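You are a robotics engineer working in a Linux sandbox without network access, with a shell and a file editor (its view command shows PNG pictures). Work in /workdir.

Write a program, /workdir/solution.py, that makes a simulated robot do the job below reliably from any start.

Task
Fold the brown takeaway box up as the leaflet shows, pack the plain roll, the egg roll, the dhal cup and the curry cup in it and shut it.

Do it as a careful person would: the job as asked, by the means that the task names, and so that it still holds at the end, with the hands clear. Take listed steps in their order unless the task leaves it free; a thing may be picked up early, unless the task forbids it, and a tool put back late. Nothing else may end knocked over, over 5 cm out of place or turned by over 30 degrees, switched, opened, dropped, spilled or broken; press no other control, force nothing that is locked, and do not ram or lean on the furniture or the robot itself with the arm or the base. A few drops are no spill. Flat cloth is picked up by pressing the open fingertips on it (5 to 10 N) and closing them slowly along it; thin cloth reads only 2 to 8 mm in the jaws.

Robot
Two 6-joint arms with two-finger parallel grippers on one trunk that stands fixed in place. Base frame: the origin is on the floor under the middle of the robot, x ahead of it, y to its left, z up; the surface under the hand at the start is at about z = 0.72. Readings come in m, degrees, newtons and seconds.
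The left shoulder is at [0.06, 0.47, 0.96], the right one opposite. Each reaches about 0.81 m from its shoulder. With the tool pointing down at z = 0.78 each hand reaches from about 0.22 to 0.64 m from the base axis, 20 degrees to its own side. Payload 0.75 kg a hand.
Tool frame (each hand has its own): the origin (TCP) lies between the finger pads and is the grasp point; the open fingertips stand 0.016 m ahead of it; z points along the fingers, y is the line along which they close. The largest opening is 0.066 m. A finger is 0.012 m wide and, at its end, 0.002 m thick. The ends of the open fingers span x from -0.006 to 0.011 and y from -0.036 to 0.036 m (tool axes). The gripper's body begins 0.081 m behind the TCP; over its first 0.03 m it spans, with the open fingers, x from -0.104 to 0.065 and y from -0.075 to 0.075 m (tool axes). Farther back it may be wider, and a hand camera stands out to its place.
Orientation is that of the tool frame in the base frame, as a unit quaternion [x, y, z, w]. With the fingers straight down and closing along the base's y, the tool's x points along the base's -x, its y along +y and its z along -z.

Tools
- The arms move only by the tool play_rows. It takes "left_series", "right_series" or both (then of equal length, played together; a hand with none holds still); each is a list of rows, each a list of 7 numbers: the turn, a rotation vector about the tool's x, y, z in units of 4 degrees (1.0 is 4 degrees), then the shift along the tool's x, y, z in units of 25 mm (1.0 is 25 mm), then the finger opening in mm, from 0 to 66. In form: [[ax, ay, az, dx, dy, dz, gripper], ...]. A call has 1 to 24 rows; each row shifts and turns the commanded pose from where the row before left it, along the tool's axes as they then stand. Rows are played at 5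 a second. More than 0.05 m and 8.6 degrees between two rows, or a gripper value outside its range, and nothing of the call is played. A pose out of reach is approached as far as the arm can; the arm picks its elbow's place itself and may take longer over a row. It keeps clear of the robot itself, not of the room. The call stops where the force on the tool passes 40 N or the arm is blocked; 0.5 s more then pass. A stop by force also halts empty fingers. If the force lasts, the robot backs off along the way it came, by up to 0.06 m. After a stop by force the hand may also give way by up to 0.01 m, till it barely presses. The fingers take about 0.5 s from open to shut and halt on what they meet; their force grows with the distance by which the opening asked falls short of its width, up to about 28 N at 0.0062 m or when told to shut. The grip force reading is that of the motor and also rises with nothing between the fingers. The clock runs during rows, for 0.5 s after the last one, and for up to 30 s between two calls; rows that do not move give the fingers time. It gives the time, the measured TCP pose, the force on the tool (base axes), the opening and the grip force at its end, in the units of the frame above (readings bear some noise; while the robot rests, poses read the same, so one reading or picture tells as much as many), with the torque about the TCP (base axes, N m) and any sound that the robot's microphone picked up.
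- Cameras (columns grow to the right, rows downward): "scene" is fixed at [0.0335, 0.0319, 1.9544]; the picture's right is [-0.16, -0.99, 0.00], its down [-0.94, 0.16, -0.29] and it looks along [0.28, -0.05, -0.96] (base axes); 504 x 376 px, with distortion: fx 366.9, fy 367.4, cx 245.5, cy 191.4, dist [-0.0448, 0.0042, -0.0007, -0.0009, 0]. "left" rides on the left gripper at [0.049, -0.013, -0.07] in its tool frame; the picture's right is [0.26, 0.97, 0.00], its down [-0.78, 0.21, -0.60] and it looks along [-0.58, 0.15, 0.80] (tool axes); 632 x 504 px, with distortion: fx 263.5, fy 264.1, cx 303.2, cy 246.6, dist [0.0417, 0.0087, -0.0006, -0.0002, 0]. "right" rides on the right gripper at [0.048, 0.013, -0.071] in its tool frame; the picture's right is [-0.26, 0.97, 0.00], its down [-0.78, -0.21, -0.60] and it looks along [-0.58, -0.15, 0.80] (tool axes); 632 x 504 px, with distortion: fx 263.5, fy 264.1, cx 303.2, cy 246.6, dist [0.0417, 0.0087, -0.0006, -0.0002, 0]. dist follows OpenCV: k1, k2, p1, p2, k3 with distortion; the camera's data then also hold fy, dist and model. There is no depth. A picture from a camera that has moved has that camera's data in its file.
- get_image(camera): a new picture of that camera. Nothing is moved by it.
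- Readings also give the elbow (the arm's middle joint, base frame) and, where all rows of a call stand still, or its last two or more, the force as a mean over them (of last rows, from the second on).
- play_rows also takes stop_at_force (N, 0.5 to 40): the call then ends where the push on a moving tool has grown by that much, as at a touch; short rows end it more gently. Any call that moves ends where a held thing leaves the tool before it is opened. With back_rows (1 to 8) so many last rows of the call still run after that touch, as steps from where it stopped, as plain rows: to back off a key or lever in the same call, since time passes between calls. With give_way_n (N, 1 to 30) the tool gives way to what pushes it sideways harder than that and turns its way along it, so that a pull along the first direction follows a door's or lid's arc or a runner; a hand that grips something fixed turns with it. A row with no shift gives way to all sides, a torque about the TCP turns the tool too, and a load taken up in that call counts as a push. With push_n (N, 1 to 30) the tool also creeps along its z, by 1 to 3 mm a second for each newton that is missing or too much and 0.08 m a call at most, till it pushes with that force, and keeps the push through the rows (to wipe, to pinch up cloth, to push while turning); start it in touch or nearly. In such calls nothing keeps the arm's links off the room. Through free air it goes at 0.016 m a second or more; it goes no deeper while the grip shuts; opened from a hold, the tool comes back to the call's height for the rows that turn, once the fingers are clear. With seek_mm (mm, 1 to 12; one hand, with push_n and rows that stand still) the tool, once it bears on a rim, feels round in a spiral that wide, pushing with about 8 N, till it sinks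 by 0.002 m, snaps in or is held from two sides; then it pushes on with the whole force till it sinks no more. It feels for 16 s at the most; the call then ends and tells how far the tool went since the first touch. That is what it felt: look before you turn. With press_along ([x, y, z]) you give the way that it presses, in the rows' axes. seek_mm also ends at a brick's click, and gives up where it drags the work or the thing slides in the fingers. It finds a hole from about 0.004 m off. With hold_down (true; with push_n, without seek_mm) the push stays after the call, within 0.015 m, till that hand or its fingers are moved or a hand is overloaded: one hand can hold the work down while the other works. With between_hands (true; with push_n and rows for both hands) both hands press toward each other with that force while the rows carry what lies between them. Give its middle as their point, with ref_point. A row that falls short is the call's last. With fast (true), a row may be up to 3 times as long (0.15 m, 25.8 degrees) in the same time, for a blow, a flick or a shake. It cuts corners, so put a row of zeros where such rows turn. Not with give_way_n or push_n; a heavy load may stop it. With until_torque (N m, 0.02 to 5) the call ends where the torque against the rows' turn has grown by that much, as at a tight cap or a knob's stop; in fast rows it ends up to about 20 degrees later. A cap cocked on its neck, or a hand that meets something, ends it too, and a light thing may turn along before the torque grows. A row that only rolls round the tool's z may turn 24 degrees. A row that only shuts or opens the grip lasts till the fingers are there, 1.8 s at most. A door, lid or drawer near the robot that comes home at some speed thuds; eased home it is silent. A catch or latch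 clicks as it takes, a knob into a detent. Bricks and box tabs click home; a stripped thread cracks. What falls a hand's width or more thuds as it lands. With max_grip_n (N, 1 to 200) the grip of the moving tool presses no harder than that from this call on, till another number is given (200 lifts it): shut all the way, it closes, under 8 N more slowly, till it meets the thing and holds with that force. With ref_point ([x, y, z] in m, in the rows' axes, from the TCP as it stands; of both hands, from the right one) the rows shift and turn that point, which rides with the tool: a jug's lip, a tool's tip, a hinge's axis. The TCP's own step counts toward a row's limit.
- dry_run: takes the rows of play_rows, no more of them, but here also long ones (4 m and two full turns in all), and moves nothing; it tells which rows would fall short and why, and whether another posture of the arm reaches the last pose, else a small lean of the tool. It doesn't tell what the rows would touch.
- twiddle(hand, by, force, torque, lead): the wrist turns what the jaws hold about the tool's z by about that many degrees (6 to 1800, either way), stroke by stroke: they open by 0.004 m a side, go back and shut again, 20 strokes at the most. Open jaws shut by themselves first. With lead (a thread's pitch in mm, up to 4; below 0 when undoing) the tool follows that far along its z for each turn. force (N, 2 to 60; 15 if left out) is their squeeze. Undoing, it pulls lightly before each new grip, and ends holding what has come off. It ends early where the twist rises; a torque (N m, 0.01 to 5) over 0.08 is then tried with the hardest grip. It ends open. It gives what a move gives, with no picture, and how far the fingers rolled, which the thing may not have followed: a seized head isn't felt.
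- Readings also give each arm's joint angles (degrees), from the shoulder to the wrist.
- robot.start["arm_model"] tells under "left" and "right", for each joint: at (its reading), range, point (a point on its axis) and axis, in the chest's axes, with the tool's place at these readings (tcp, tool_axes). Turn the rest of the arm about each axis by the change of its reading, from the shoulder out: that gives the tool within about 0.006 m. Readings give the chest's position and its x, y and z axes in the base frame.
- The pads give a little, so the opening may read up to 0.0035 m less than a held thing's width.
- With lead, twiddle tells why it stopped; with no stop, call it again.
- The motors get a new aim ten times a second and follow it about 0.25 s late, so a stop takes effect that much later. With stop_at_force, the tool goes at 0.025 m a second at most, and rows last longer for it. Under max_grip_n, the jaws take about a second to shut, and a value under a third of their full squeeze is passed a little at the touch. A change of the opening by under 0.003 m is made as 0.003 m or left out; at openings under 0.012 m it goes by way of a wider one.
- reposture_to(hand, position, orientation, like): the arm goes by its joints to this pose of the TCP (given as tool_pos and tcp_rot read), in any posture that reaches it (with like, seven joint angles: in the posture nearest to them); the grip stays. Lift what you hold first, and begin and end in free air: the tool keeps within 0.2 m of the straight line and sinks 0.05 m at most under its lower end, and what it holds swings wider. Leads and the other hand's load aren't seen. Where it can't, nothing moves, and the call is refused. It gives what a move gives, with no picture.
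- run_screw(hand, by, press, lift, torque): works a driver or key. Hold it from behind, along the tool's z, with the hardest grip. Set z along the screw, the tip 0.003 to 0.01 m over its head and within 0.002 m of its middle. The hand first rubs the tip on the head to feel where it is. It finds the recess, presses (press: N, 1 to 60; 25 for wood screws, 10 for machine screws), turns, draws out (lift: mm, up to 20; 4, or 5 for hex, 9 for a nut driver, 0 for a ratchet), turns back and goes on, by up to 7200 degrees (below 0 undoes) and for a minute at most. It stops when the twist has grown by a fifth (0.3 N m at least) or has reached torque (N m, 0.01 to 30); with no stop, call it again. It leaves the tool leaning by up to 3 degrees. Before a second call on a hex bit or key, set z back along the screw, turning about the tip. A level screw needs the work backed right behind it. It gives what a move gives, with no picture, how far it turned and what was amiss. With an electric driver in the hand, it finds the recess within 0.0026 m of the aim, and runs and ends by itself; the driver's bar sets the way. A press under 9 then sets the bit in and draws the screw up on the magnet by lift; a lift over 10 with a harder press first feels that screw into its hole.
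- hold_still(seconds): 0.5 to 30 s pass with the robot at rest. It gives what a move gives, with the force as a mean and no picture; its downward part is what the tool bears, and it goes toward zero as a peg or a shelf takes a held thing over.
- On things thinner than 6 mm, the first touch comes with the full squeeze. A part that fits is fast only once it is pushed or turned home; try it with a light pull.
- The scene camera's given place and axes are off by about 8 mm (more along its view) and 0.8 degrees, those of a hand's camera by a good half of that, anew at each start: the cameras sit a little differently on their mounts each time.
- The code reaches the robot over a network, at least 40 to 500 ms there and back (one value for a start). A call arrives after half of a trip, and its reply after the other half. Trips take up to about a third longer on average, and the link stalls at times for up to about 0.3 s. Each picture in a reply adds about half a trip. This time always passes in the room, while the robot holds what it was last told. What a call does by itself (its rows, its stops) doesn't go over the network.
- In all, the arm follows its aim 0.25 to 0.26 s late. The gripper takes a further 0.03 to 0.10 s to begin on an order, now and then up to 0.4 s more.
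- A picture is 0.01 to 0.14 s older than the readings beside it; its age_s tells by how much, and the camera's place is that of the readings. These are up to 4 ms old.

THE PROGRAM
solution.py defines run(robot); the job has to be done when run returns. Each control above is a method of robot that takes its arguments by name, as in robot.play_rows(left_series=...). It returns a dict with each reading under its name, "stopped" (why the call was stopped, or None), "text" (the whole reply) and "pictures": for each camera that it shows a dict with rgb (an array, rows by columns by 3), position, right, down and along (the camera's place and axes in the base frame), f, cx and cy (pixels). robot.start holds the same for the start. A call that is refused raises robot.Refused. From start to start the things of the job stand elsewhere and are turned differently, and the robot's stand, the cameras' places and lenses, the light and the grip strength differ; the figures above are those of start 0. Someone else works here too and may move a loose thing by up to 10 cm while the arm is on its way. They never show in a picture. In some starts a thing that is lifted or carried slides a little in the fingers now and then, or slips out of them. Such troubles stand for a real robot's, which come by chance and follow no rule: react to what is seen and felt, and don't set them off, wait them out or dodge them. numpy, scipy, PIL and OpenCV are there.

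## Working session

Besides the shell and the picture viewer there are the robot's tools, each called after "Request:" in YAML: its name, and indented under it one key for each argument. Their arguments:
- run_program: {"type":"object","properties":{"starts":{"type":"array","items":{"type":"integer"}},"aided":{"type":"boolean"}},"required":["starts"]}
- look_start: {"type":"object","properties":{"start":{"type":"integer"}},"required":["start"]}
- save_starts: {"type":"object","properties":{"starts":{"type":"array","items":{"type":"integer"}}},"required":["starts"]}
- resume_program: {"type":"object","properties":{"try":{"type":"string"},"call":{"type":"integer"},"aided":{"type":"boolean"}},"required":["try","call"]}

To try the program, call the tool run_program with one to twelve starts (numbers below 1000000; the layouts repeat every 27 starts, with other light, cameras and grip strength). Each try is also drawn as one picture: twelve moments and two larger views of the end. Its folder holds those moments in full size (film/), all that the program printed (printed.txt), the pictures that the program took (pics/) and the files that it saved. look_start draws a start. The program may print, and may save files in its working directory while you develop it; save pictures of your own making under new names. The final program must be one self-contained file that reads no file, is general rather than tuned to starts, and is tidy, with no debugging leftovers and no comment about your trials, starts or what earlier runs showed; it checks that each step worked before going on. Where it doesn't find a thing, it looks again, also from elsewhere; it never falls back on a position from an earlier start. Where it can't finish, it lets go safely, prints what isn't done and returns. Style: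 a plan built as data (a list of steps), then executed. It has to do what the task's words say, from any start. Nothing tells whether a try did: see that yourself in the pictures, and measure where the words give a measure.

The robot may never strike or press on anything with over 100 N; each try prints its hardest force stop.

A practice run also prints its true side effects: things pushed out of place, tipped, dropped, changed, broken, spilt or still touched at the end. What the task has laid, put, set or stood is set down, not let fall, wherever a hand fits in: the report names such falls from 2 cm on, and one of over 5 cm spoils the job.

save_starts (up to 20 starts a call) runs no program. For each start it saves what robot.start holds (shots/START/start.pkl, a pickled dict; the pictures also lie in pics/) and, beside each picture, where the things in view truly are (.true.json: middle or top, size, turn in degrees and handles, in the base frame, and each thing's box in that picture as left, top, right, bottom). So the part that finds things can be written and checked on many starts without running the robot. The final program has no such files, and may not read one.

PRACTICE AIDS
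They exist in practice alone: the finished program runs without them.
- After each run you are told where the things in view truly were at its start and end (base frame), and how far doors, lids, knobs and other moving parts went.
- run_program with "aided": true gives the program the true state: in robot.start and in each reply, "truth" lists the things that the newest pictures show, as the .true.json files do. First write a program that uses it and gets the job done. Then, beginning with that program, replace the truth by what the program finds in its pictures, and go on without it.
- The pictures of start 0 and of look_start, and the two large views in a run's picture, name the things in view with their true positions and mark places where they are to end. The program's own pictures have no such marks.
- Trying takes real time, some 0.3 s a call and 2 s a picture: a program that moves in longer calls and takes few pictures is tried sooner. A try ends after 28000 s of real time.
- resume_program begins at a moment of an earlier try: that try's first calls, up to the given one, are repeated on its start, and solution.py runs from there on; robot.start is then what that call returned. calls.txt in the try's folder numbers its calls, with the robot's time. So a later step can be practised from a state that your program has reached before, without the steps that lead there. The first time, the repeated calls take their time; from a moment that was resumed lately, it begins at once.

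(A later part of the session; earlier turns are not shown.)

```bash
cd /workdir && cat src/f_rig.py src/g_folds.py
```

```text
# ---------------------------------------------------------------- moving and looking

FRICTION = np.radians([0.35, 0.75, 0.43, 0.18, 0.18, 0.34])  # how far each joint trails its command
STIFFNESS = np.array([90.0, 300.0, 220.0, 30.0, 75.0, 15.0])  # N m per radian
OPEN = 0.066


class Trouble(Exception):
    """A step did not go as it should."""


class Stopped(Trouble):
    """The robot ended a move by itself."""


def line(A, B, step=0.03, degrees=7.0):
    """Frames from A (left out) to B."""
    six = gap(A, B)
    count = int(max(np.linalg.norm(six[:3]) / step, np.degrees(np.linalg.norm(six[3:])) / degrees)) + 1
    return [A @ nudge(six * (k + 1) / count) for k in range(count)]


def row_of(why):
    """The row in which a call was stopped."""
    found = re.search(r"row (\d+)", why)
    return int(found.group(1)) if found else 24


def tip_at(R, point, local=TIP):
    """The tool's frame with these axes that puts a point of the tool on the given one."""
    return frame(R, np.asarray(point, float) - R @ local)


def raised(T, height):
    return frame(p=UP * height) @ T


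class Rig:
    """The robot, moved by where its tools truly are to be."""

    def __init__(self, robot):
        self.robot, self.reading, self.belief = robot, robot.start, Belief()
        self.opening = {hand: robot.start[hand + "_width"] for hand in HANDS}
        self.aim, self.sent, self.heading, self.sag = {}, {}, {}, {}
        for hand in HANDS:
            self.take_stock(hand)

    def take_stock(self, hand):
        self.aim[hand], self.heading[hand], self.sag[hand] = self.joints(hand), np.zeros(6), np.radians([0, 0.4, -0.3, 0, 0, 0])
        self.sent[hand] = links(hand, self.joints(hand))[0]

    def joints(self, hand):
        return joints_of(self.reading, hand)

    def width(self, hand):
        return self.reading[hand + "_width"]

    def tool(self, hand):
        return self.belief.tool(hand, self.joints(hand))

    def aimed(self, hand):
        return self.belief.tool(hand, self.aim[hand])

    def solve(self, hand, poses, near=None):
        """Joint readings along these true poses, or None where one is out of reach."""
        offset = self.belief.x[OFFSETS[hand]]
        path = [self.aim[hand] if near is None else near]
        for T in poses:
            q = solve_joints(hand, T, path[-1] + offset)
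            if q is None or joint_room(q - offset) < 1.5:
                return None
            path.append(q - offset)
        return path[1:]

    def play(self, hand, poses, opening=None, force=(0, 0, 0), at=TIP, **options):
        """Moves through true poses, one a row, bearing on the point `at` of the tool with the force."""
        path = self.solve(hand, poses)
        if path is None:
            raise Trouble(f"the {hand} hand does not reach there")
        forces = np.broadcast_to(force, (len(poses), 3))
        wrenches = [np.r_[F, np.cross(T[:3, :3] @ at, F)] for T, F in zip(poses, forces)]
        self.follow(hand, path, opening, wrenches, **options)

    def follow(self, hand, path, opening=None, wrenches=None, carrying=False, **options):
        openings = np.broadcast_to(self.opening[hand] if opening is None else opening, len(path))
        stations, last, heading = [], self.aim[hand], self.heading[hand]
        for k, q in enumerate(path):
            heading, last = np.clip(heading + (q - last) / np.radians(0.1), -1, 1), q
            give = 0 if wrenches is None else jacobian(hand, q).T @ wrenches[k] / STIFFNESS
            stations.append((q, heading, links(hand, q - self.sag[hand] + FRICTION * heading + give)[0], openings[k]))
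        slips = 0
        while stations:
            rows, owners, sent = [], [], self.sent[hand]
            for k, (_, _, target, width) in enumerate(stations):
                poses = line(sent, target, 0.048, 8.4)
                if rows and len(rows) + len(poses) > 24:
                    break
                for T in poses:
                    six, sent = gap(sent, T), T
                    rows.append([*map(float, np.r_[np.degrees(six[3:]) / 4, six[:3] / 0.025, np.clip(width, 0, OPEN) * 1000])])
                    owners.append(k)
            self.reading = self.robot.play_rows(**{hand + "_series": rows}, **options)
            why = self.reading["stopped"]
            if why:
                self.take_stock(hand)
                slips += 1
                if carrying or slips > 4 or "left the tool" not in why:
                    self.opening[hand] = stations[owners[min(row_of(why), len(owners)) - 1]][3]
                    raise Stopped(f"the {hand} hand was stopped: {why}")
                stations = stations[owners[min(row_of(why), len(owners)) - 1]:]
            else:
                self.aim[hand], self.heading[hand], self.sent[hand], self.opening[hand] = stations[owners[-1]]
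                stations = stations[owners[-1] + 1:]

    def trim(self, hand):
        """Learns from a move through free air how far the joints come to rest off their aim."""
        error = 0.75 * np.clip(self.joints(hand) - self.aim[hand], -0.02, 0.02)
        self.aim[hand], self.sag[hand] = self.aim[hand] + error, self.sag[hand] + error

    def go(self, hand, T, opening=None, step=0.03, degrees=7.0, **options):
        self.play(hand, line(self.aimed(hand), T, step, degrees), opening, **options)

    def grip(self, hand, opening, rows=3, **options):
        self.play(hand, [self.aimed(hand)] * rows, opening, **options)

    def wait(self, seconds):
        self.reading = self.robot.hold_still(seconds=seconds)

    def swing(self, hand, q, opening=None):
        """Goes by the joints."""
        count = int(np.abs(q - self.aim[hand]).max() / np.radians(6.5)) + 1
        self.follow(hand, list(np.linspace(self.aim[hand], q, count + 1)[1:]), opening)

    def posture(self, hand, poses):
        """The joints at the first of these poses from which all are reached with most room, and that room."""
        best = (None, -1.0)
        for roll in (-2.0, 2.0):
            path = self.solve(hand, poses, np.array([0, 0, np.pi / 2, 0, np.pi / 2, roll]))
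            if path is not None and np.abs(np.diff(path, axis=0)).max(initial=0) < 1.2:
                best = max(best, (path[0], min(map(joint_room, path))), key=lambda option: option[1])
        return best

    def travel(self, hand, T, opening=None, clear=0.13, **options):
        """Goes up, over and down to a pose; the fingertips pass this high over the table."""
        def above(T):
            return raised(T, max(0.0, TABLE + clear - apply(T, TIP)[2]))

        q, _ = self.posture(hand, [above(T), T])
        if q is None:
            raise Trouble(f"the {hand} hand does not reach there")
        up = self.solve(hand, line(self.aimed(hand), above(self.aimed(hand))))
        start = up[-1] if up else self.aim[hand]
        count = int(np.abs(q - start).max() / np.radians(6.5)) + 1
        over = self.solve(hand, [above(self.belief.tool(hand, p)) for p in np.linspace(start, q, count + 1)[1:]], start)
        over = over or list(np.linspace(start, q, count + 1)[1:])
        path = (up or []) + over + self.solve(hand, line(above(T), T), q)
        openings = np.full(len(path), self.opening[hand] if opening is None else opening)
        openings[:len(up or [])] = self.opening[hand]
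        self.follow(hand, path, openings, **options)
        self.trim(hand)

    def picture(self, camera):
        return Picture(self.robot.get_image(camera=camera)["pictures"][camera])

    def look(self, camera):
        """Takes a picture and fits the box to it."""
        return self.belief.see_box(camera, self.picture(camera), None if camera == "scene" else self.joints(camera))

    def find_mounts(self):
        for hand in HANDS:
            picture = Picture(self.robot.start["pictures"][hand])
            nominal = inverse(links(hand, self.joints(hand))[0]) @ picture.pose
            self.belief.mounts[hand] = find_mount(picture, nominal, self.width(hand))[0]


# ---------------------------------------------------------------- folding with one hand

# One finger holds the blank down beside a crease while the other draws the flap toward it.
HAND = "left"
SPLAY = 0.087  # the fingers' inner faces part by this much for each length toward the palm
KEPT, LOST = 0.62, 9.0  # a crease that was held at an angle comes to rest at KEPT * (angle - LOST)
PRESS = 26.0
DOUBLE_WALL = (WALL, 0.0067, 0.05)  # widths of the front wall, the wall top and the inner wall
FLAPS = {"right side": (WALL, 0.0), "left side": (WALL, 0.0), "right lid wing": (0.045, 0.015),
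         "left lid wing": (0.045, -0.015), "lid flap": (0.0444, 0.0), "wall top": (0.0567, 0.0)}


def hinge(rig, name):
    """A crease's frame: x out over the flat flap, y along the crease, z up from the panel that bears it."""
    point, axis = crease(name)
    bearer = panel_frames(rig.belief.angles())[PANELS[name][0]]
    return rig.belief.box() @ bearer @ frame(np.c_[np.cross(UP, axis), -axis, UP], point)


def finger(side, opening):
    """A fingertip in the tool's frame."""
    return TIP + Y_AXIS * side * opening / 2


class Straddle:
    """The hand astride a crease. Places are those of the inner fingertip, leans are inward."""

    def __init__(self, rig, G, side=None, slant=0.0):
        self.rig, self.G, self.side, self.slant = rig, G, side or 1, slant
        if side is None:
            self.side = max((1, -1), key=self.merit)

    def merit(self, side):
        self.side = side
        q, room = self.rig.posture(HAND, [self.pose(0, 0, 0.08, OPEN)] + [self.pose(lean, 0, 0, OPEN) for lean in range(0, 66, 5)])
        return -1 if q is None else min(room, 25) + 3 - 2 * abs(q[5] - self.rig.aim[HAND][5]) / np.pi

    def pose(self, lean, x, height, opening):
        axes = turn(-Y_AXIS, lean) @ turn(UP, self.slant) @ tool_axes(-UP, self.side * X_AXIS)
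        return self.G @ tip_at(axes, (x, 0, CARD / 2 + height), finger(-self.side, opening))

    def land(self, lean, x, opening):
        rig = self.rig
        down = [self.pose(lean, x, height, opening) for height in (0.018, 0.012, 0.009, 0.005, 0.002, 0.0005, 0, 0, 0)]
        rig.play(HAND, line(rig.aimed(HAND), down[0], 0.014) + down[1:3], opening)
        rig.trim(HAND)
        rig.play(HAND, down[3:], opening, np.outer([0, 0, 0, 0.4, 1, 1], -PRESS * UP), finger(-self.side, 0.052))
        rig.belief.feel(HAND, rig.joints(HAND), finger(-self.side, rig.width(HAND)), TABLE + CARD)

    def work(self, stations, asked=None, press=PRESS, pull=0.0, **options):
        """Goes through (lean, place, opening) with the inner fingertip pressed down and pulled inward."""
        poses = [self.pose(lean, x, 0, opening) for lean, x, opening in stations]
        openings = [opening for _, _, opening in stations]
        self.rig.play(HAND, poses, openings if asked is None else asked, np.multiply.outer(press, -UP) - pull * self.G[:3, 0],
                      finger(-self.side, min(openings[-1], 0.052)), **options)

    def leave(self, lean, x, opening, height=0.06):
        T = self.pose(lean, x, 0.002, opening)
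        self.rig.play(HAND, [T] + line(T, self.pose(0, x, height, opening), 0.014), opening)


def stroke(hand, name, span, lean, dwell=0, squeeze=13):
    """Lifts a flat flap by its edge, held between the crease and the outer finger."""
    rig = hand.rig
    opening = min(OPEN, span + 0.013)
    inside = 0.35 * (opening - span)
    slant = hand.slant
    hand.slant *= 1.4
    hand.land(-2, -inside, opening); DBG(hand, name, 'press')
    if slant:
        hand.slant = slant * 0.9
        hand.work([(-2, -inside, opening)] * 3); DBG(hand, name, 'swung')
    hand.work([(-2.5, -inside, span + inside)] * 5, span - 0.01, pull=3, max_grip_n=squeeze); DBG(hand, name, 'closed')
    held = rig.width(HAND)
    x = span - held
    leans = np.linspace(0, lean, int(lean / 4.5) + 2)
    leans = np.r_[leans, [lean] * 4]
    hand.work([(t, x, held) for t in leans], span - 0.013, np.interp(leans, [15, 40], [28, 22]), pull=7); DBG(hand, name, lean)
    if dwell:
        rig.wait(dwell)
    back = max(0.0, 0.6 * lean - 10)
    leans = np.linspace(lean, back, int((lean - back) / 7) + 2)[1:]
    hand.work([(t, x, held) for t in leans] + [(back, x, OPEN)] * 2, [span - 0.013] * len(leans) + [OPEN] * 2, 24, pull=7); DBG(hand, name, 'back')
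    hand.leave(back, x - 0.002, OPEN)


def flap_angle(rig, name):
    angles = rig.belief.angles()
    return angles[name] + (angles["inner wall"] if name == "wall top" else 0)


def section(widths, angles, offset=0.0):
    """Points (out, up) along panels that hang one on another, that far under their middle; up counts from the blank's top."""
    points, start = [], np.array([0.0, -CARD / 2])
    for width, a in zip(widths, np.radians(np.cumsum(angles))):
        way = np.array([np.cos(a), np.sin(a)])
        points += [start + way * s + offset * np.array([way[1], -way[0]]) for s in np.linspace(0, width, 30)]
        start = start + way * width
    return np.array(points)


def underside(name, angle):
    if name == "wall top":
        return section(DOUBLE_WALL[1:], [angle / 2] * 2, CARD / 2)
    return section([FLAPS[name][0]], [angle], CARD / 2)


def jaw_opening(points, lean, inside):
    """The opening at which the outer finger meets these points, the inner one standing that far inside the crease."""
    t, points = np.radians(lean), points + (inside, 0)
    across, up = points @ (np.cos(t), np.sin(t)), points @ (-np.sin(t), np.cos(t))
    return float(np.max((across - SPLAY * up)[up >= min(0, up.max())]))


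def draw(rig, name, angle, side, dwell):
    """Draws a raised flap over toward the inner finger and holds it there a while."""
    width, shift = FLAPS[name]
    hand = Straddle(rig, hinge(rig, name) @ frame(p=Y_AXIS * shift), side)
    start = flap_angle(rig, name)
    free = OPEN - 0.004 - underside(name, start)[-1, 0]
    inside, lean = (min(free, 0.85 * width), 42) if angle > 130 else (0.005, angle - 88)
    opening = min(OPEN, jaw_opening(underside(name, start), 0, inside) + 0.009)
    hand.land(0, -inside, opening); DBG(hand, name, 'press')
    angles = np.linspace(start, angle, 14)
    leans = np.interp(angles, [max(start, 60), 125 if angle > 130 else angle], [0, lean])
    stations = [(t, -inside, max(jaw_opening(underside(name, a), t, inside), CARD)) for a, t in zip(angles, leans)]
    stations += stations[-1:] * 2
    press = np.interp(np.r_[angles, angle, angle], [100, 150], [PRESS, 29]) if angle > 130 else np.interp(np.r_[angles, angle, angle], [70, 110], [PRESS, 14])
    hand.work(stations, [max(g - 0.002, 0) for _, _, g in stations], press, max_grip_n=22); DBG(hand, name, angle)
    rig.wait(dwell); DBG(hand, name, 'held')
    back = [(t, -inside, jaw_opening(underside(name, a), t, inside) + 0.004)
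            for a, t in zip(np.linspace(angle, KEPT * (angle - LOST) - 8, 8), np.linspace(lean, 0, 8))]
    back = [(t, x, min(max(g, 0.008), OPEN)) for t, x, g in back]
    hand.work(back, press=np.linspace(18, 8, 8)); DBG(hand, name, 'back')
    hand.leave(*back[-1], 0.075)


# An ear stands upright beside its side: x along the ear as it lies in line, y inward, z up.
def corner(rig, name):
    x = HALF_WIDTH * (1 if name.startswith("right") else -1)
    y = 0.0782 * (1 if "back" in name else -1)
    return rig.belief.box(), np.array([x, y, CARD / 2]), np.sign(y) * Y_AXIS, -np.sign(x) * X_AXIS


def ear_stations(rig, name, angle, side):
    """Poses and openings that draw an ear round to the angle."""
    box, origin, along, inward = corner(rig, name)
    start = rig.belief.angles()[name]

    def ear(a):
        a = np.radians(a)
        return along * np.cos(a) + inward * np.sin(a), along * np.sin(a) - inward * np.cos(a)

    way, outer = ear(angle)
    pin = origin + 0.042 * way - 0.002 * outer
    poses, openings = [], []
    for a in np.linspace(start, angle, 12):
        way, outer = ear(a)
        reach = origin + np.interp(a, [start, angle], [0.028, 0.042]) * way + 0.002 * outer - pin
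        across = unit(reach)
        slant = np.arccos(np.clip(across @ outer, -1, 1))
        openings.append(np.linalg.norm(reach) + max(0.005 * np.tan(slant), 0.019 * np.tan(slant) - 0.004) - 0.001)
        poses.append(lambda opening, height=0.0, across=across: box @ tip_at(
            turn(np.cross(across, UP), 5) @ tool_axes(-UP, side * across), pin + UP * height, finger(-side, opening)))
    return poses, np.minimum(openings, OPEN)


def draw_ear(rig, name, angle, dwell):
    def merit(side):
        poses, openings = ear_stations(rig, name, angle, side)
        q, room = rig.posture(HAND, [poses[0](OPEN, 0.08)] + [pose(g) for pose, g in zip(poses, openings)])
        return -1 if q is None else min(room, 25) + 3 - 2 * abs(q[5] - rig.aim[HAND][5]) / np.pi

    side = max((1, -1), key=merit)
    rig.travel(HAND, ear_stations(rig, name, angle, side)[0][0](OPEN, 0.075), OPEN, 0.085)
    LOOK(rig)
    poses, openings = ear_stations(rig, name, angle, side)
    rig.play(HAND, [poses[0](OPEN, height) for height in (0.06, 0.045, 0.03, 0.018, 0.01, 0.005, 0.002)], OPEN)
    path = [poses[0](OPEN)] * 2 + [pose(g) for pose, g in zip(poses, openings)]
    rig.play(HAND, path + path[-1:], np.r_[OPEN, OPEN, openings[:-1], 0, 0], -16 * UP, finger(-side, 0.02), max_grip_n=12)
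    say(rig, HAND, name)
    rig.wait(dwell); say(rig, HAND, 'held')
    back = [(poses[k], min(openings[k] + 0.008, OPEN)) for k in range(10, 4, -1)]
    rig.play(HAND, [pose(g) for pose, g in back], [g for _, g in back], np.outer(np.linspace(12, 4, 6), -UP))
    pose, g = back[-1]
    rig.play(HAND, [pose(g, height) for height in (0.003, 0.012, 0.03, 0.055, 0.08)], g)
    LOOK(rig)
```

```bash
cd /workdir && cat src/d_track.py src/e_world.py
```

```text
# ---------------------------------------------------------------- the fingers in a hand's own picture

TIP = np.array([0.0038, 0.0, 0.016])  # middle of the fingertips' ends in the tool's frame
MOUNT_DOUBT = np.r_[0.003, 0.003, 0.0055, np.radians([0.3, 0.3, 0.3])]


def finger_edges(opening):
    """Points on the fingers' outline as their own camera sees it, and the outline's direction there."""
    points, ways = [], []
    for side in (-1, 1):
        corners = np.array([(-0.0168, 0.004, -0.03), (-0.0012, -0.0001, 0.016), (0.0088, -0.0001, 0.016),
                            (0.0088, 0.0014, 0.016), (0.0137, 0.0117, -0.008)])
        corners[:, 1] = side * (corners[:, 1] + opening / 2)
        for a, b, shares in ((0, 1, np.linspace(0.05, 0.95, 14)), (1, 2, np.linspace(0.2, 0.8, 6)),
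                             (3, 4, np.linspace(0.1, 0.95, 10))):
            points += [corners[a] + (corners[b] - corners[a]) * share for share in shares]
            ways += [unit(corners[b] - corners[a]) * side] * len(shares)
    return np.array(points), np.array(ways)


def find_mount(picture, mount, opening):
    """The camera's true frame on the tool, from the open fingers, and the misfit in pixels."""
    points, ways = finger_edges(opening)
    six = np.zeros(6)

    def pixels(six, points=points):
        return picture.project(apply(inverse(mount @ nudge(six)), points))

    for reach in (40, 25, 10, 4, 3):
        at = pixels(six)
        across = unit(pixels(six, points + ways * 1e-4) - at)[:, ::-1] * (1, -1)
        steps = np.arange(-reach, reach + 0.1, 0.5)
        shade = sample(np.minimum(picture.grey, 100) if reach > 5 else picture.grey,
                       at[:, None] + across[:, None] * steps[:, None])
        offset, strength = peak(np.gradient(shade, axis=1), steps)
        found = at + across * offset[:, None]
        for _ in range(3):
            miss = ((pixels(six) - found) * across).sum(axis=1)
            J = np.stack([((pixels(six + step) - pixels(six)) * across).sum(axis=1) / 1e-6
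                          for step in np.eye(6) * 1e-6], axis=1)
            weight = (strength > 3) / (1 + (5 * miss / reach) ** 2) / (0.75 if reach < 5 else 12)
            six = six - np.linalg.solve(J.T @ (J * weight[:, None]) + np.diag(MOUNT_DOUBT ** -2),
                                        J.T @ (weight * miss) + six / MOUNT_DOUBT ** 2)
    return mount @ nudge(six), float(np.mean(np.minimum(np.abs(miss), 3)))


# ---------------------------------------------------------------- the box in a picture

def edge_samples(spacing=0.005):
    """Points along the blank's free edges: panel, place, direction of the edge and the way out of the card."""
    names = list(PANELS)
    rows = []
    for index, name in enumerate(names):
        loops = [OUTLINES[name]] + (SLOTS if name == "floor" else [])
        for loop in loops:
            for a, b in zip(loop, np.roll(loop, -1, axis=0)):
                length = np.linalg.norm(b - a)
                if length < 0.008:
                    continue
                way = (b - a) / length
                count = int(round(length / spacing))
                for share in (np.arange(count) + 0.5) / count:
                    rows.append([index, *(a + (b - a) * share), *way, way[1], -way[0], 0.0])
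    rows = np.array(rows)
    beyond = rows[:, 1:3] + rows[:, 7:9] * 0.004
    free = ~np.any([covers(name, beyond) for name in names], axis=0)
    return rows[free, 0].astype(int), rows[free, 1:4], rows[free, 4:7], rows[free, 7:10]


def covers(name, points):
    """Which points of the flat blank lie on this panel."""
    def within(loop):
        a, b = loop[:, None, :2], np.roll(loop, -1, axis=0)[:, None, :2]
        spans = (a[..., 1] > points[:, 1]) != (b[..., 1] > points[:, 1])
        rise = np.where(b[..., 1] == a[..., 1], 1, b[..., 1] - a[..., 1])
        cross = a[..., 0] + (points[:, 1] - a[..., 1]) * (b[..., 0] - a[..., 0]) / rise
        return (spans & (points[:, 0] < cross)).sum(axis=0) % 2 == 1
    on = within(OUTLINES[name])
    return on & ~within(SLOTS[0]) & ~within(SLOTS[1]) if name == "floor" else on


def first_hit(frames, eye, rays):
    """For rays from the eye, in the box's frame: how many of their lengths away the card is, and which panel."""
    depth, which = np.full(len(rays), np.inf), np.full(len(rays), -1)
    for index, name in enumerate(PANELS):
        back = inverse(frames[name])
        origin, ways = apply(back, eye), rays @ back[:3, :3].T
        t = -origin[2] / np.where(np.abs(ways[:, 2]) < 1e-9, 1e-9, ways[:, 2])
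        hit = (t > 0) & (t < depth) & covers(name, origin[:2] + ways[:, :2] * t[:, None])
        depth[hit], which[hit] = t[hit], index
    return depth, which


EDGE_PANEL, EDGE_POINT, EDGE_WAY, EDGE_OUT = edge_samples()


# ---------------------------------------------------------------- what is believed about the arms and the box

TABLE = 0.72
OFFSETS = {"left": slice(0, 6), "right": slice(6, 12), "scene": slice(12, 18)}
BOX, FOLDS, UNKNOWNS = slice(18, 24), slice(24, 24 + len(CREASES)), 24 + len(CREASES)
HANGS_ON = np.zeros((len(PANELS), len(CREASES)))
for _k, _name in enumerate(CREASES):
    HANGS_ON[_k + 1] = HANGS_ON[list(PANELS).index(PANELS[_name][0])]
    HANGS_ON[_k + 1, _k] = 1


class Belief:
    """A Kalman filter over the joints' true offsets, the scene camera's, the box's place and its fold angles."""

    def __init__(self):
        self.x = np.zeros(UNKNOWNS)
        joints = np.radians([2.0, 1.0, 1.0, 3.5, 2.5, 3.0])
        self.P = np.diag(np.r_[joints, joints, 0.006, 0.006, 0.01, np.radians([0.7] * 3),
                               0.02, 0.02, 0.001, 0.002, 0.002, 0.1, [0.002] * len(CREASES)] ** 2)
        self.mounts = {}

    def box(self, x=None):
        six = (self.x if x is None else x)[BOX]
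        return frame(rotation(UP * six[5]) @ rotation([six[3], six[4], 0]), six[:3] + UP * (TABLE + CARD / 2))

    def angles(self, x=None):
        return dict(zip(CREASES, np.degrees((self.x if x is None else x)[FOLDS])))

    def forget(self, index, value, doubt):
        self.P[index, :] = self.P[:, index] = 0
        self.x[index], self.P[index, index] = value, doubt ** 2

    def place_box(self, T, shift=0.01, degrees=3.0):
        for k, value, doubt in ((0, T[0, 3], shift), (1, T[1, 3], shift), (5, np.radians(yaw_of(T)), np.radians(degrees))):
            self.forget(BOX.start + k, value, doubt)

    def unsettle(self, shift=0.005, degrees=2.0):
        for k, doubt in ((0, shift), (1, shift), (5, np.radians(degrees))):
            self.P[BOX.start + k, BOX.start + k] += doubt ** 2

    def expect(self, name, degrees, doubt=10.0):
        self.forget(FOLDS.start + CREASES.index(name), np.radians(degrees), np.radians(doubt))

    def tool(self, hand, q, x=None):
        return links(hand, q + (self.x if x is None else x)[OFFSETS[hand]])[0]

    def eye(self, camera, picture, q, x=None):
        x = self.x if x is None else x
        if camera == "scene":
            return picture.pose @ nudge(x[OFFSETS[camera]])
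        return self.tool(camera, q, x) @ self.mounts[camera]

    def feel(self, hand, q, local, height, doubt=0.0008):
        """Takes in that a point of the tool rests at a known height."""
        def level(x):
            return apply(self.tool(hand, q, x), local)[2]

        J = np.array([(level(self.x + step) - level(self.x)) / 1e-6 for step in np.eye(UNKNOWNS) * 1e-6])
        gain = self.P @ J / (J @ self.P @ J + doubt ** 2)
        self.x, self.P = self.x + gain * (height - level(self.x)), self.P - np.outer(gain, J @ self.P)

    def see_box(self, camera, picture, q=None, reaches=(30, 20, 10, 5, 3, 3), show=None):
        """Fits the box's outline to a picture. Returns the share of the outline that matches."""
        jitter = np.r_[[0.0007] * 3, [0.002] * 3] * (0.1 if camera == "scene" else 1)
        prior = np.zeros((UNKNOWNS + 6, UNKNOWNS + 6))
        prior[:UNKNOWNS, :UNKNOWNS] = np.linalg.inv(self.P)
        prior[UNKNOWNS:, UNKNOWNS:] = np.diag(jitter ** -2.0)
        x0 = np.r_[self.x, np.zeros(6)]
        x = x0.copy()
        rigid = np.r_[OFFSETS[camera], BOX, UNKNOWNS:UNKNOWNS + 6]
        dark = cv2.dilate((cv2.blur(picture.grey, (5, 5)) < 50).astype(np.uint8), np.ones((7, 7), np.uint8)).astype(np.float32)
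        blurred = cv2.GaussianBlur(picture.warmth, (0, 0), 1.5)

        def view(x):
            return inverse(self.eye(camera, picture, q, x) @ nudge(x[UNKNOWNS:])) @ self.box(x)

        def posed(x):
            frames = panel_frames(self.angles(x))
            return frames, np.array([frames[name] for name in PANELS])[EDGE_PANEL]

        for reach in reaches:
            V, (frames, F) = view(x), posed(x)
            eye = inverse(V)[:3, 3]
            way, out = (np.einsum("nij,nj->ni", F[:, :3, :3], v) for v in (EDGE_WAY, EDGE_OUT))
            middle = np.einsum("nij,nj->ni", F[:, :3, :3], EDGE_POINT) + F[:, :3, 3]
            aside = unit(np.cross(way, middle - eye))
            aside *= np.sign((aside * out).sum(axis=1))[:, None]
            flat = EDGE_POINT + UP * (np.sign((F[:, :3, 2] * aside).sum(axis=1)) * CARD / 2)[:, None]
            points = np.einsum("nij,nj->ni", F[:, :3, :3], flat) + F[:, :3, 3]
            at = picture.project(apply(V, points))
            across = unit(picture.project(apply(V, points + way * 1e-4)) - at + 1e-12)[:, ::-1] * (1, -1)
            across *= np.sign(((picture.project(apply(V, points + aside * 1e-4)) - at) * across).sum(axis=1))[:, None]
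            distance = np.linalg.norm(points - eye, axis=1)
            use = (apply(V, points)[:, 2] > 0.03) & picture.inside(at, 4)
            use &= first_hit(frames, eye, points + aside * (distance * 0.006)[:, None] - eye)[1] < 0
            use &= (EDGE_PANEL != 0) | (reach < 6)
            steps = np.arange(-reach, reach + 0.1, 0.5)
            line = at[:, None] + across[:, None] * steps[:, None]
            hidden = sample(dark, line) > 0.01
            score = -np.gradient(sample(blurred if reach > 6 else picture.warmth, line), axis=1)
            offset, strength = peak(score * ~hidden * picture.inside(line) * np.exp(-0.5 * (steps / reach) ** 2), steps)
            use &= ~hidden[:, len(steps) // 2]
            expected = int(use.sum())
            use &= strength > 0.004
            if use.sum() < 10:
                return 0.0
            found, across, flat, panel = (at + across * offset[:, None])[use], across[use], flat[use], EDGE_PANEL[use]
            for _ in range(3):
                V, (frames, F) = view(x), posed(x)
                points = np.einsum("nij,nj->ni", F[use, :3, :3], flat) + F[use, :3, 3]
                seen = apply(V, points)
                at = picture.project(seen)
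                miss = ((at - found) * across).sum(axis=1)
                slope = np.stack([((picture.project(seen + step) - at) * across).sum(axis=1) / 1e-6
                                  for step in np.eye(3) * 1e-6], axis=1)
                J = np.zeros((len(miss), len(x)))
                for k in rigid:
                    J[:, k] = ((apply(view(x + 1e-6 * (np.arange(len(x)) == k)), points) - seen) * slope).sum(axis=1) / 1e-6
                for k, name in enumerate(CREASES):
                    pivot, axis = crease(name)
                    swing = np.cross(frames[name][:3, :3] @ axis, points - apply(frames[name], pivot))
                    J[:, FOLDS.start + k] = (swing @ V[:3, :3].T * slope).sum(axis=1) * HANGS_ON[panel, k]
                scale = max(0.6, reach / 5)
                weight = 1 / (1 + (miss / scale) ** 2) / scale ** 2 / 4
                H = J.T @ (J * weight[:, None]) + prior
                x = x - np.linalg.solve(H, J.T @ (weight * miss) + prior @ (x - x0))
        if show:
            im = cv2.resize(picture.rgb[:, :, ::-1].astype(np.uint8), None, fx=2, fy=2, interpolation=cv2.INTER_CUBIC)
            for a, e in zip(at, miss):
                cv2.circle(im, tuple(np.round(a * 2 + .5).astype(int)), 2, (0, 200, 0) if abs(e) < 1 else (0, 0, 255), -1)
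            cv2.imwrite(show, im)
        self.x, self.P = x[:UNKNOWNS], np.linalg.inv(H)[:UNKNOWNS, :UNKNOWNS]
        self.last_jitter = x[UNKNOWNS:]
        return float((np.abs(miss) < 1.2).sum() / expected)
```

```bash
cd /workdir && for f in devrig.py dbg.py t14.py t12.py res.py mk.py last.sh pics.py ov.py dev.py; do echo "=== $f"; cat $f; done
```

```text
=== devrig.py


import pickle, builtins, copy, traceback
def print(*a, **k):
    with open('out.txt', 'a') as f: builtins.print(*a, file=f, **k)
np.set_printoptions(precision=4, suppress=True, linewidth=200)
def true_box(truth):
    b = [t for t in truth if t['name'] == 'brown takeaway box'][0]
    return on_table(*b['centre'][:2], b['yaw'], 0.7215)
def short(n): return ''.join(w[0] for w in n.split()).upper() if n != 'lid' else 'lid'
class Spy:
    """Logs every call; keeps the newest truth of each thing."""
    def __init__(s, robot):
        s.r = robot; s.start = robot.start; s.log = []; s.truth = {}; s.fresh = set(); s.rig = None; s.tag = ''; s.shown = {}; s.take(robot.start)
    def take(s, r):
        s.fresh = set()
        for t in r.get('truth') or []: s.truth[t['name']] = t; s.fresh.add(t['name'])
    def __getattr__(s, name):
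        def call(**kw):
            if s.log and s.rig is not None and s.log[-1]['kind'] != 'old': s.log[-1]['state'] = s.state()
            r = getattr(s.r, name)(**kw); s.take(r)
            e = dict(kind=name, kw=kw, r={k: v for k, v in r.items() if k != 'pictures'}, tag=s.tag)
            if name == 'get_image':
                c = kw['camera']; e.update(kind='pic', cam=c, pic=r['pictures'][c], q=None if c == 'scene' else s.rig.joints(c), before=copy.deepcopy(s.rig.belief))
            else:
                extra = [l for l in r['text'].split('\n') if not l.startswith(('left_', 'right_', 'chest', 't:', 'stop', 'left joints', 'right joints'))]
                if extra or r['stopped']: print(f'   >> #{len(s.log) + 1}', r['stopped'], extra)
            s.log.append(e); return r
        return call
    def state(s):
        d = {k: v for k, v in vars(s.rig).items() if k not in ('robot', 'belief')}
        d['reading'] = {k: v for k, v in d['reading'].items() if k not in ('pictures', 'truth', 'arm_model')}
        return pickle.dumps((d, vars(s.rig.belief), s.truth))
    def save(s):
        if s.log and s.log[-1]['kind'] != 'old': s.log[-1]['state'] = s.state()
        for e in s.log:
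            if 'before' in e and not isinstance(e['before'], dict): e['before'] = vars(e['before'])
        pickle.dump(s.log, open('log.pkl', 'wb'))
    def ang(s, n): return s.truth.get('brown takeaway box ' + n, {}).get('now', np.nan)
    def box(s): return true_box(list(s.truth.values()))
    def tstate(s):
        out = ' '.join(f"{short(k[19:])}={t['now']:.0f}{'' if k in s.fresh else '?'}" for k, t in sorted(s.truth.items()) if 'now' in t and k.startswith('brown') and abs(t['now']) >= 0.5 and abs(t['now'] - s.shown.get(k, 0)) > 1.5)
        s.shown.update({k: t['now'] for k, t in s.truth.items() if 'now' in t and abs(t['now'] - s.shown.get(k, 0)) > 1.5})
        t = s.truth.get('brown takeaway box')
        return out + (f" box={t['centre'][0]*1000:.0f},{t['centre'][1]*1000:.0f},{t['yaw']:.0f}" + (f",t{t['tilt']}" if t['tilt'] else '') if t else '')
def begin(robot, cls=None):
    global SPY
    SPY = spy = Spy(robot)
    if 'RESUME' in globals():
        d, b, truth = pickle.loads(RESUME); spy.truth = {**truth, **spy.truth}
        rig = (cls or Rig).__new__(cls or Rig); vars(rig).update(d); rig.robot = spy; vars(rig).setdefault('sag', {h: np.radians([0, 0.4, -0.3, 0, 0, 0]) for h in HANDS}); rig.belief = Belief(); vars(rig.belief).update(b)
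        spy.log = [dict(kind='old')] * RESUME_AT
    else:
        rig = (cls or Rig)(spy); rig.find_mounts()
    spy.rig = rig
    return rig
def say(rig, h, tag='', G=None):
    Bi = inverse(rig.belief.box() if G is None else G); M = Bi @ rig.tool(h); A = Bi @ rig.aimed(h)
    print(f'#{len(SPY.log)}', tag, h[0], 'aim', (apply(A, TIP) * 1000).round(0), 'err', ((apply(M, TIP) - apply(A, TIP)) * 1000).round(1), np.degrees(turn_vector(M[:3, :3] @ A[:3, :3].T)).round(1), 'F', (Bi[:3, :3] @ rig.reading[h + '_force']).round(0), 'w', round(1000 * rig.width(h), 1), rig.reading[h + '_gripper_force'], SPY.tstate())
def see(rig, cam, tag=''):
    SPY.tag = tag; m = rig.look(cam); w = rig.belief
    print(f'#{len(SPY.log)} look', cam, tag, 'm %.2f' % m, w.x[BOX][:2].round(4), np.degrees(w.x[BOX][5]).round(1), ' '.join(f'{short(k)}={v:.0f}({SPY.ang(k):.0f})' for k, v in w.angles().items() if abs(v - SPY.ang(k)) > 2), '| TRUE', SPY.tstate())
def run(robot):
    rig = begin(robot)
    try: test(rig)
    except Exception: print(traceback.format_exc())
    SPY.save()
def cheat(rig, doubt=1.5):
    """Sets the fold angles from the truth."""
    for n in CREASES:
        if 'brown takeaway box ' + n in SPY.fresh: rig.belief.expect(n, SPY.ang(n), doubt)
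def peek(rig, cam, tag='', shift=0.004):
    cheat(rig); t = SPY.truth['brown takeaway box']; w = rig.belief
    if np.hypot(*(w.x[BOX][:2] - t['centre'][:2])) > 0.006 or abs(np.degrees(w.x[BOX][5]) - t['yaw']) > 2.5: w.place_box(SPY.box(), 0.003, 1.0)
    else: w.unsettle(shift, 1.5)
    see(rig, cam, tag)
=== dbg.py
def DBG(hand,name,t):
    rig=hand.rig; h='left'; w=rig.belief; G=hand.G; s=hand.side
    M=inverse(G)@rig.tool(h); g=rig.width(h)
    a=SPY.ang(name) if name not in('wall top','front wall') else (SPY.ang('front wall'),SPY.ang('wall top'),SPY.ang('inner wall'))
    print(f'#{len(SPY.log)}',t,'ang',a,'w',round(g*1000,1),rig.reading['left_gripper_force'],'A',(1000*apply(M,finger(-s,g))).round(1),'B',(1000*apply(M,finger(s,g))).round(1),'Fxz',(G[:3,:3].T@rig.reading['left_force']).round(0)[::2])
def LOOK(rig): peek(rig,'left')
def flap(rig,name,goal=89):
    h='left'; w=rig.belief; width,shift=FLAPS[name]
    hand=Straddle(rig,hinge(rig,name)@frame(p=Y_AXIS*shift)); s=hand.side; print(name,'side',s)
    rig.travel(h,hand.pose(0,-0.008,0.06,OPEN),OPEN,0.09); LOOK(rig)
    target=None
    for k in range(9):
        a=flap_angle(rig,name)
        if a>goal-3: break
        if a<2: stroke(rig,name,13,s)
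        elif a<24: stroke(rig,name,55,s)
        elif a<55: draw(rig,name,118,s,4)
        else:
            target=goal/KEPT+LOST-3 if target is None else target+(goal-a)/KEPT
            draw(rig,name,target,s,6)
        LOOK(rig)
def ear(rig,name):
    for k in range(5):
        a=rig.belief.angles()[name]
        if a>66: break
        draw_ear(rig,name,min(132,a+88),6 if a>35 else 2)
=== t14.py
def test(rig):
    name='front wall'; h='left'
    for n in (22,25,28):
        hand=Straddle(rig,hinge(rig,name)@frame(p=Y_AXIS*-0.080),-1,-27)
        rig.travel(h,hand.pose(0,-0.004,0.065,OPEN),OPEN,0.07); LOOK(rig)
        hand=Straddle(rig,hinge(rig,name)@frame(p=Y_AXIS*-0.080),-1,-27)
        hand.land(-2,-0.0055,OPEN); hand.slant=-19.5
        hand.work([(-2,-0.0055,OPEN)]*3); DBG(hand,name,'swung')
        hand.work([(-2.5,-0.0055,0.060)]*5,0.05,30,pull=4,max_grip_n=8); DBG(hand,name,'closed')
        held=rig.width(h); x=0.0557-held
        hand.work([(-2.5,x,held)]*3,held-0.007,35,pull=9,max_grip_n=n); DBG(hand,name,'squeezed')
        hand.work([(t,x,held) for t in (-1,1,3,5,7,10,13,16)],held-0.007,35,pull=11); DBG(hand,name,16)
        t=16
        if rig.reading['left_gripper_force']>8:
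            held=rig.width(h); leans=np.linspace(16,52,9)
            hand.work([(t,x,held) for t in leans],held-0.004,np.linspace(30,22,9),pull=6,max_grip_n=16); DBG(hand,name,52)
            rig.wait(8)
            hand.work([(t,x,held) for t in (45,38,31,25,20)],held-0.004,24,pull=6); DBG(hand,name,'back'); t=20
        hand.work([(t,x,OPEN)]*3,pull=4); hand.leave(t,x,OPEN,0.08); LOOK(rig)
        if rig.belief.angles()[name]>10: break
=== t12.py
def test(rig):
    h='left'; name='wall top'
    hand=Straddle(rig,hinge(rig,name)); s=hand.side; print(name,'side',s)
    rig.travel(h,hand.pose(0,-0.008,0.07,OPEN),OPEN,0.09); LOOK(rig)
    for k in range(6):
        a=flap_angle(rig,name)
        if a>55: break
        if a<1.5: stroke(rig,name,20,s,6)
        elif a<24: stroke(rig,name,55,s,8)
        else: draw(rig,name,124,s,8)
        LOOK(rig)
=== res.py
"""res.py runprefix n -> writes r_state.py holding the logged state"""
import sys,glob,pickle
d=sorted(glob.glob(f'/workdir/runs/{sys.argv[1]}*'))[0]; n=int(sys.argv[2])
log=pickle.load(open(d+'/log.pkl','rb'))
open('/workdir/r_state.py','w').write('RESUME=%r\nRESUME_AT=%d\n'%(log[n-1]['state'],n)); print(d)
=== mk.py
import glob,sys
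def source(extra=()):
    return ''.join(open(f).read() for f in sorted(glob.glob('/workdir/src/[a-y]_*.py'))+list(extra))
if __name__=='__main__':
    open('/workdir/solution.py','w').write(source(sys.argv[1:]))
=== last.sh
#!/bin/bash
d=$(ls -dt /workdir/runs/* | head -1); echo $d; tr -s ' ' < $d/out.txt | sed 's/\[ /[/g' | tail -n ${1:-200}; tail -5 $d/printed.txt
=== pics.py
"""pics.py run_dir cols scale n1 n2 ... : montage of logged pictures (rotated upright), optional crop via CROP env"""
import sys,os,glob,pickle,cv2,numpy as np
d=sys.argv[1]
if d=='last': d=max(glob.glob('/workdir/runs/*'),key=os.path.getmtime)
elif not os.path.exists(d): d=sorted(glob.glob(f'/workdir/runs/{d}*'))[0]
log=pickle.load(open(d+'/log.pkl','rb')); cols=int(sys.argv[2]); sc=float(sys.argv[3])
ns=[int(a) for a in sys.argv[4:]] or [k+1 for k,e in enumerate(log) if e['kind']=='pic']
ims=[]
for n in ns:
    e=log[n-1]; im=e['pic']['rgb'][:,:,::-1]
    if 'CROP' in os.environ: x0,y0,x1,y1=map(int,os.environ['CROP'].split(',')); im=im[y0:y1,x0:x1]
    if e['cam']!='scene': im=cv2.rotate(im,cv2.ROTATE_180)
    im=cv2.resize(np.ascontiguousarray(im),None,fx=sc,fy=sc,interpolation=cv2.INTER_CUBIC if sc>1 else cv2.INTER_AREA)
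    cv2.putText(im,f"{n} {e['cam'][0]} {e['tag']}",(3,14),0,0.5,(0,255,255),1); ims.append(im)
h=max(i.shape[0] for i in ims); w=max(i.shape[1] for i in ims); M=np.zeros((-(-len(ims)//cols)*h,cols*w,3),np.uint8)
for k,i in enumerate(ims): M[k//cols*h:k//cols*h+i.shape[0],k%cols*w:k%cols*w+i.shape[1]]=i
cv2.imwrite('/workdir/v/a.png',M)
=== ov.py
"""ov.py run n [fit] : overlay of the model on a logged picture -> v/a.png"""
import sys,glob,os
from dev import *
def logof(r): return pickle.load(open((max(glob.glob('/workdir/runs/*'),key=os.path.getmtime) if r=='last' else sorted(glob.glob(f'/workdir/runs/{r}*'))[0])+'/log.pkl','rb'))
def belief_of(e):
    w=Belief(); vars(w).update(pickle.loads(pickle.dumps(e['before']))); return w
def overlay(w,cam,p,q,sc=2,width=None):
    im=cv2.resize(p.rgb[:,:,::-1].astype(np.uint8),None,fx=sc,fy=sc,interpolation=cv2.INTER_CUBIC)
    V=inverse(w.eye(cam,p,q))@w.box(); fr=panel_frames(w.angles())
    for n,o in OUTLINES.items():
        for a,b in zip(o,np.roll(o,-1,0)):
            P=apply(V@fr[n],np.linspace(a,b,12)+UP*CARD/2); P=P[P[:,2]>0.02]
            if len(P)>1: cv2.polylines(im,[np.round((p.project(P)+.5)*sc*8).astype(np.int32)],False,(0,255,0),1,cv2.LINE_AA,3)
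    if width is not None:
        for u in p.project(apply(inverse(w.mounts[cam]),finger_edges(width)[0])): cv2.circle(im,tuple(np.round((u+.5)*sc).astype(int)),2,(0,0,255),-1)
    return im
if __name__=='__main__':
    log=logof(sys.argv[1]); e=log[int(sys.argv[2])-1]; w=belief_of(e); p=Picture(e['pic']); cam=e['cam']
    if len(sys.argv)>3: w.unsettle(0.003,1); print(w.see_box(cam,p,e['q']),w.x[BOX])
    sc=float(os.environ.get('SC',2)); g=e['r'].get(cam+'_width')
    im=overlay(w,cam,p,e['q'],sc,g)
    if g: print([ (1000*apply(inverse(w.box())@w.tool(cam,e['q']),finger(s,g))).round(1) for s in (-1,1)])
    if 'CROP' in os.environ: x0,y0,x1,y1=(int(int(v)*sc) for v in os.environ['CROP'].split(',')); im=im[y0:y1,x0:x1]
    cv2.imwrite('v/a.png',im if cam=='scene' else cv2.rotate(im,cv2.ROTATE_180))
=== dev.py
import json, cv2, numpy as np, pickle
from scipy.spatial.transform import Rotation as Rot
np.set_printoptions(precision=4, suppress=True, linewidth=170)
def loadpic(path):
    d=json.load(open(path.replace('.png','.json')))
    d={k:(np.array(v,float) if isinstance(v,list) else v) for k,v in d.items()}
    d['rgb']=cv2.imread(path)[:,:,::-1].copy()
    return d
def camT(p):
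    T=np.eye(4); R=np.c_[p['right'],p['down'],p['along']]
    u,_,vt=np.linalg.svd(R); T[:3,:3]=u@vt; T[:3,3]=p['position']; return T
def Kof(p): return np.array([[p['f'],0,p['cx']],[0,p['fy'],p['cy']],[0,0,1.]])
def proj(p,P,T=None):
    T=camT(p) if T is None else T
    Q=(np.asarray(P,float)-T[:3,3])@T[:3,:3]
    x,y=Q[...,0]/Q[...,2],Q[...,1]/Q[...,2]; k1,k2,p1,p2,k3=p['dist']; r2=x*x+y*y
    s=1+k1*r2+k2*r2*r2
    return np.stack([p['f']*(x*s+2*p1*x*y+p2*(r2+2*x*x))+p['cx'],p['fy']*(y*s+p1*(r2+2*y*y)+2*p2*x*y)+p['cy']],-1)
def truth(i):
    th={}
    for c in ['scene','left','right']:
        for t in json.load(open(f'/workdir/shots/{i}/pics/000_{c}.true.json'))['things']: th[t['name']]=t
    return th
def boxT(i):
    b=truth(i)['brown takeaway box']; T=np.eye(4); T[:3,:3]=Rot.from_euler('z',b['yaw'],degrees=True).as_matrix(); T[:3,3]=[*b['centre'][:2],0.72]; return T
import mk; exec(mk.source())
def pic_of(path): return Picture(loadpic(path))
def start(i): return pickle.load(open(f'/workdir/shots/{i}/start.pkl','rb'))
```

View /workdir/start0/pics/000_scene.png

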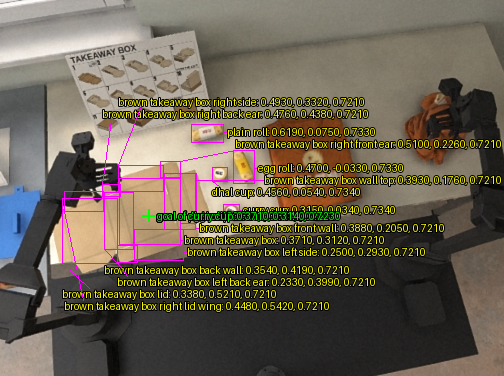

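```bash
cd /workdir && for r in 039 040; do echo == $r; tr -s ' ' < runs/${r}_start17/out.txt | sed 's/\[ /[/g' | tail -n 30; done; python3 pics.py 039 2 0.8
```

```text
== 039
#136 look left m 0.91 [0.418 0.2016] -2.4 | TRUE LBE=66 LFE=71 LS=88 RBE=67 RFE=66 RS=88 box=417,204,-2
#139 swung ang (0.0, 0.1, 0.0) w 66.0 0.1 A [-2.1 1.4 3.7] B [60.2 -20.4 2.2] Fxz [-4. 26.]
#140 closed ang (0.0, 0.1, 0.0) w 58.4 5.9 A [-2.7 1.3 3.4] B [52.3 -18.2 1.2] Fxz [7. 27.]
#141 squeezed ang (0.0, 0.1, 0.0) w 58.2 18.8 A [-2.6 1.2 3.4] B [52.3 -18.1 1.2] Fxz [4. 28.]
#142 0 ang (0.1, 0.1, 0.0) w 54.1 17.9 A [-4. 0.3 3.6] B [47. -17.8 3.2] Fxz [13. 19.]
#143 3 ang (2.6, 0.1, 0.0) w 54.1 18.3 A [-7. -0.7 3.2] B [44. -18.8 4.9] Fxz [10. 20.]
#144 6 ang (5.9, 0.1, 0.0) w 53.8 17.7 A [-7.2 -0.8 3.4] B [43.2 -18.9 7.9] Fxz [11. 18.]
#145 9 ang (0.0, 0.1, 0.0) w 44.6 0.1 A [-7.6 -0.7 3.6] B [34.2 -15.3 9.4] Fxz [8. 20.]
#149 look left m 0.85 [0.4151 0.2124] -0.8 | TRUE LFE=65 box=415,214,0
#152 swung ang (0.0, 0.1, 0.0) w 66.0 0.8 A [-3.4 0.6 3.6] B [59. -21. 1.7] Fxz [-5. 27.]
#153 closed ang (0.0, 0.1, 0.0) w 58.7 8.5 A [-4.6 -0. 2.8] B [50.9 -19.2 0.4] Fxz [4. 24.]
#154 dip ang (0.0, 0.1, 0.0) w 48.8 7.2 A [6. -3.2 3.7] B [52.1 -18.8 0.7] Fxz [-1. 25.]
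#155 squeezed ang (0.8, 0.1, 0.0) w 46.9 14.1 A [-0.9 -2.9 3.6] B [43.3 -18.4 1.5] Fxz [11. 18.]
#156 0 ang (2.8, 0.1, 0.0) w 46.9 13.4 A [-1.8 -3.3 3. ] B [42.5 -18.8 2.4] Fxz [11. 18.]
#160 look left m 0.90 [0.4143 0.2233] -0.4 | TRUE LFE=54 LS=85 box=414,225,0
#163 swung ang (0.0, 0.3, -0.0) w 66.0 0.0 A [-4.7 -0.1 3.3] B [57.7 -21.7 1.5] Fxz [-4. 28.]
#164 closed ang (0.0, 0.3, -0.0) w 59.8 5.0 A [-4.7 -0.4 2.8] B [51.8 -19.9 0.7] Fxz [5. 28.]
#165 dip ang (0.0, 0.3, -0.0) w 52.2 5.0 A [2.7 -2.9 3.1] B [52. -19.8 0.1] Fxz [-2. 27.]
#166 squeezed ang (0.9, 0.3, -0.0) w 50.1 25.8 A [-3.7 -2.9 3. ] B [43.5 -19.5 0.9] Fxz [11. 21.]
#167 0 ang (2.8, 0.3, -0.0) w 50.1 25.6 A [-5. -2.6 3.2] B [42.2 -19.4 2.6] Fxz [11. 19.]
#168 3 ang (5.7, 0.3, -0.0) w 50.1 25.6 A [-5.6 -2.9 3.1] B [41.5 -19.8 4.9] Fxz [12. 19.]
#169 6 ang (8.7, 0.3, -0.0) w 50.1 25.6 A [-5.8 -2.8 3.4] B [41.2 -19.7 7.8] Fxz [11. 19.]
#170 9 ang (11.4, 0.3, -0.0) w 50.1 17.4 A [-6.2 -3.1 4. ] B [40.5 -20.2 10.7] Fxz [10. 21.]
#171 14 ang (16.2, 0.3, -0.0) w 50.1 16.2 A [-6.9 -2.9 4.4] B [38.9 -20.3 14.8] Fxz [7. 23.]
#172 25 ang (27.0, 0.3, -0.0) w 50.1 16.6 A [-9.1 -3.5 4.4] B [33.5 -21.8 23.2] Fxz [4. 26.]
== 040
#136 look left m 0.91 [0.418 0.2016] -2.4 | TRUE LBE=66 LFE=71 LS=88 RBE=67 RFE=66 RS=88 box=417,204,-2
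#139 swung ang (0.0, 0.1, 0.0) w 66.0 0.1 A [-4.9 0.8 3.5] B [57.5 -20.7 1.8] Fxz [-5. 27.]
#140 closed ang (-0.0, 0.1, 0.0) w 60.7 9.2 A [-5.3 1.3 3.8] B [52. -18.7 1.7] Fxz [-0. 29.]
#141 squeezed ang (-0.0, 0.1, 0.0) w 60.5 22.3 A [-5.3 0.8 3.1] B [51.8 -19. 0.8] Fxz [2. 33.]
 >> #142 stopped in row 3 (left hand): the force on the tool passed its limit at 40 N (the readings are from after the stop); the commanded pose is now the measured one []
Traceback (most recent call last):
 File "solution.py", line 905, in run
 try: test(rig)
 ~~~~^^^^^
 File "solution.py", line 956, in test
 hand.work([(t,x,held) for t in (-1,1,3,5,7,10,13,16)],held-0.007,35,pull=11); DBG(hand,name,16)
 ~~~~~~~~~^^^^^^^^^^^^^^^^^^^^^^^^^^^^^^^^^^^^^^^^^^^^^^^^^^^^^^^^^^^^^^^^^^^
 File "solution.py", line 707, in work
 self.rig.play(HAND, poses, openings if asked is None else asked, np.multiply.outer(press, -UP) - pull * self.G[:3, 0],
 ~~~~~~~~~~~~~^^^^^^^^^^^^^^^^^^^^^^^^^^^^^^^^^^^^^^^^^^^^^^^^^^^^^^^^^^^^^^^^^^^^^^^^^^^^^^^^^^^^^^^^^^^^^^^^^^^^^^^^^
 File "solution.py", line 560, in play
 self.follow(hand, path, opening, wrenches, **options)
 ~~~~~~~~~~~^^^^^^^^^^^^^^^^^^^^^^^^^^^^^^^^^^^^^^^^^^
 File "solution.py", line 587, in follow
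 raise Stopped(f"the {hand} hand was stopped: {why}")
<run_path>.Stopped: the left hand was stopped: stopped in row 3 (left hand): the force on the tool passed its limit at 40 N (the readings are from after the stop); the commanded pose is now the measured one
```

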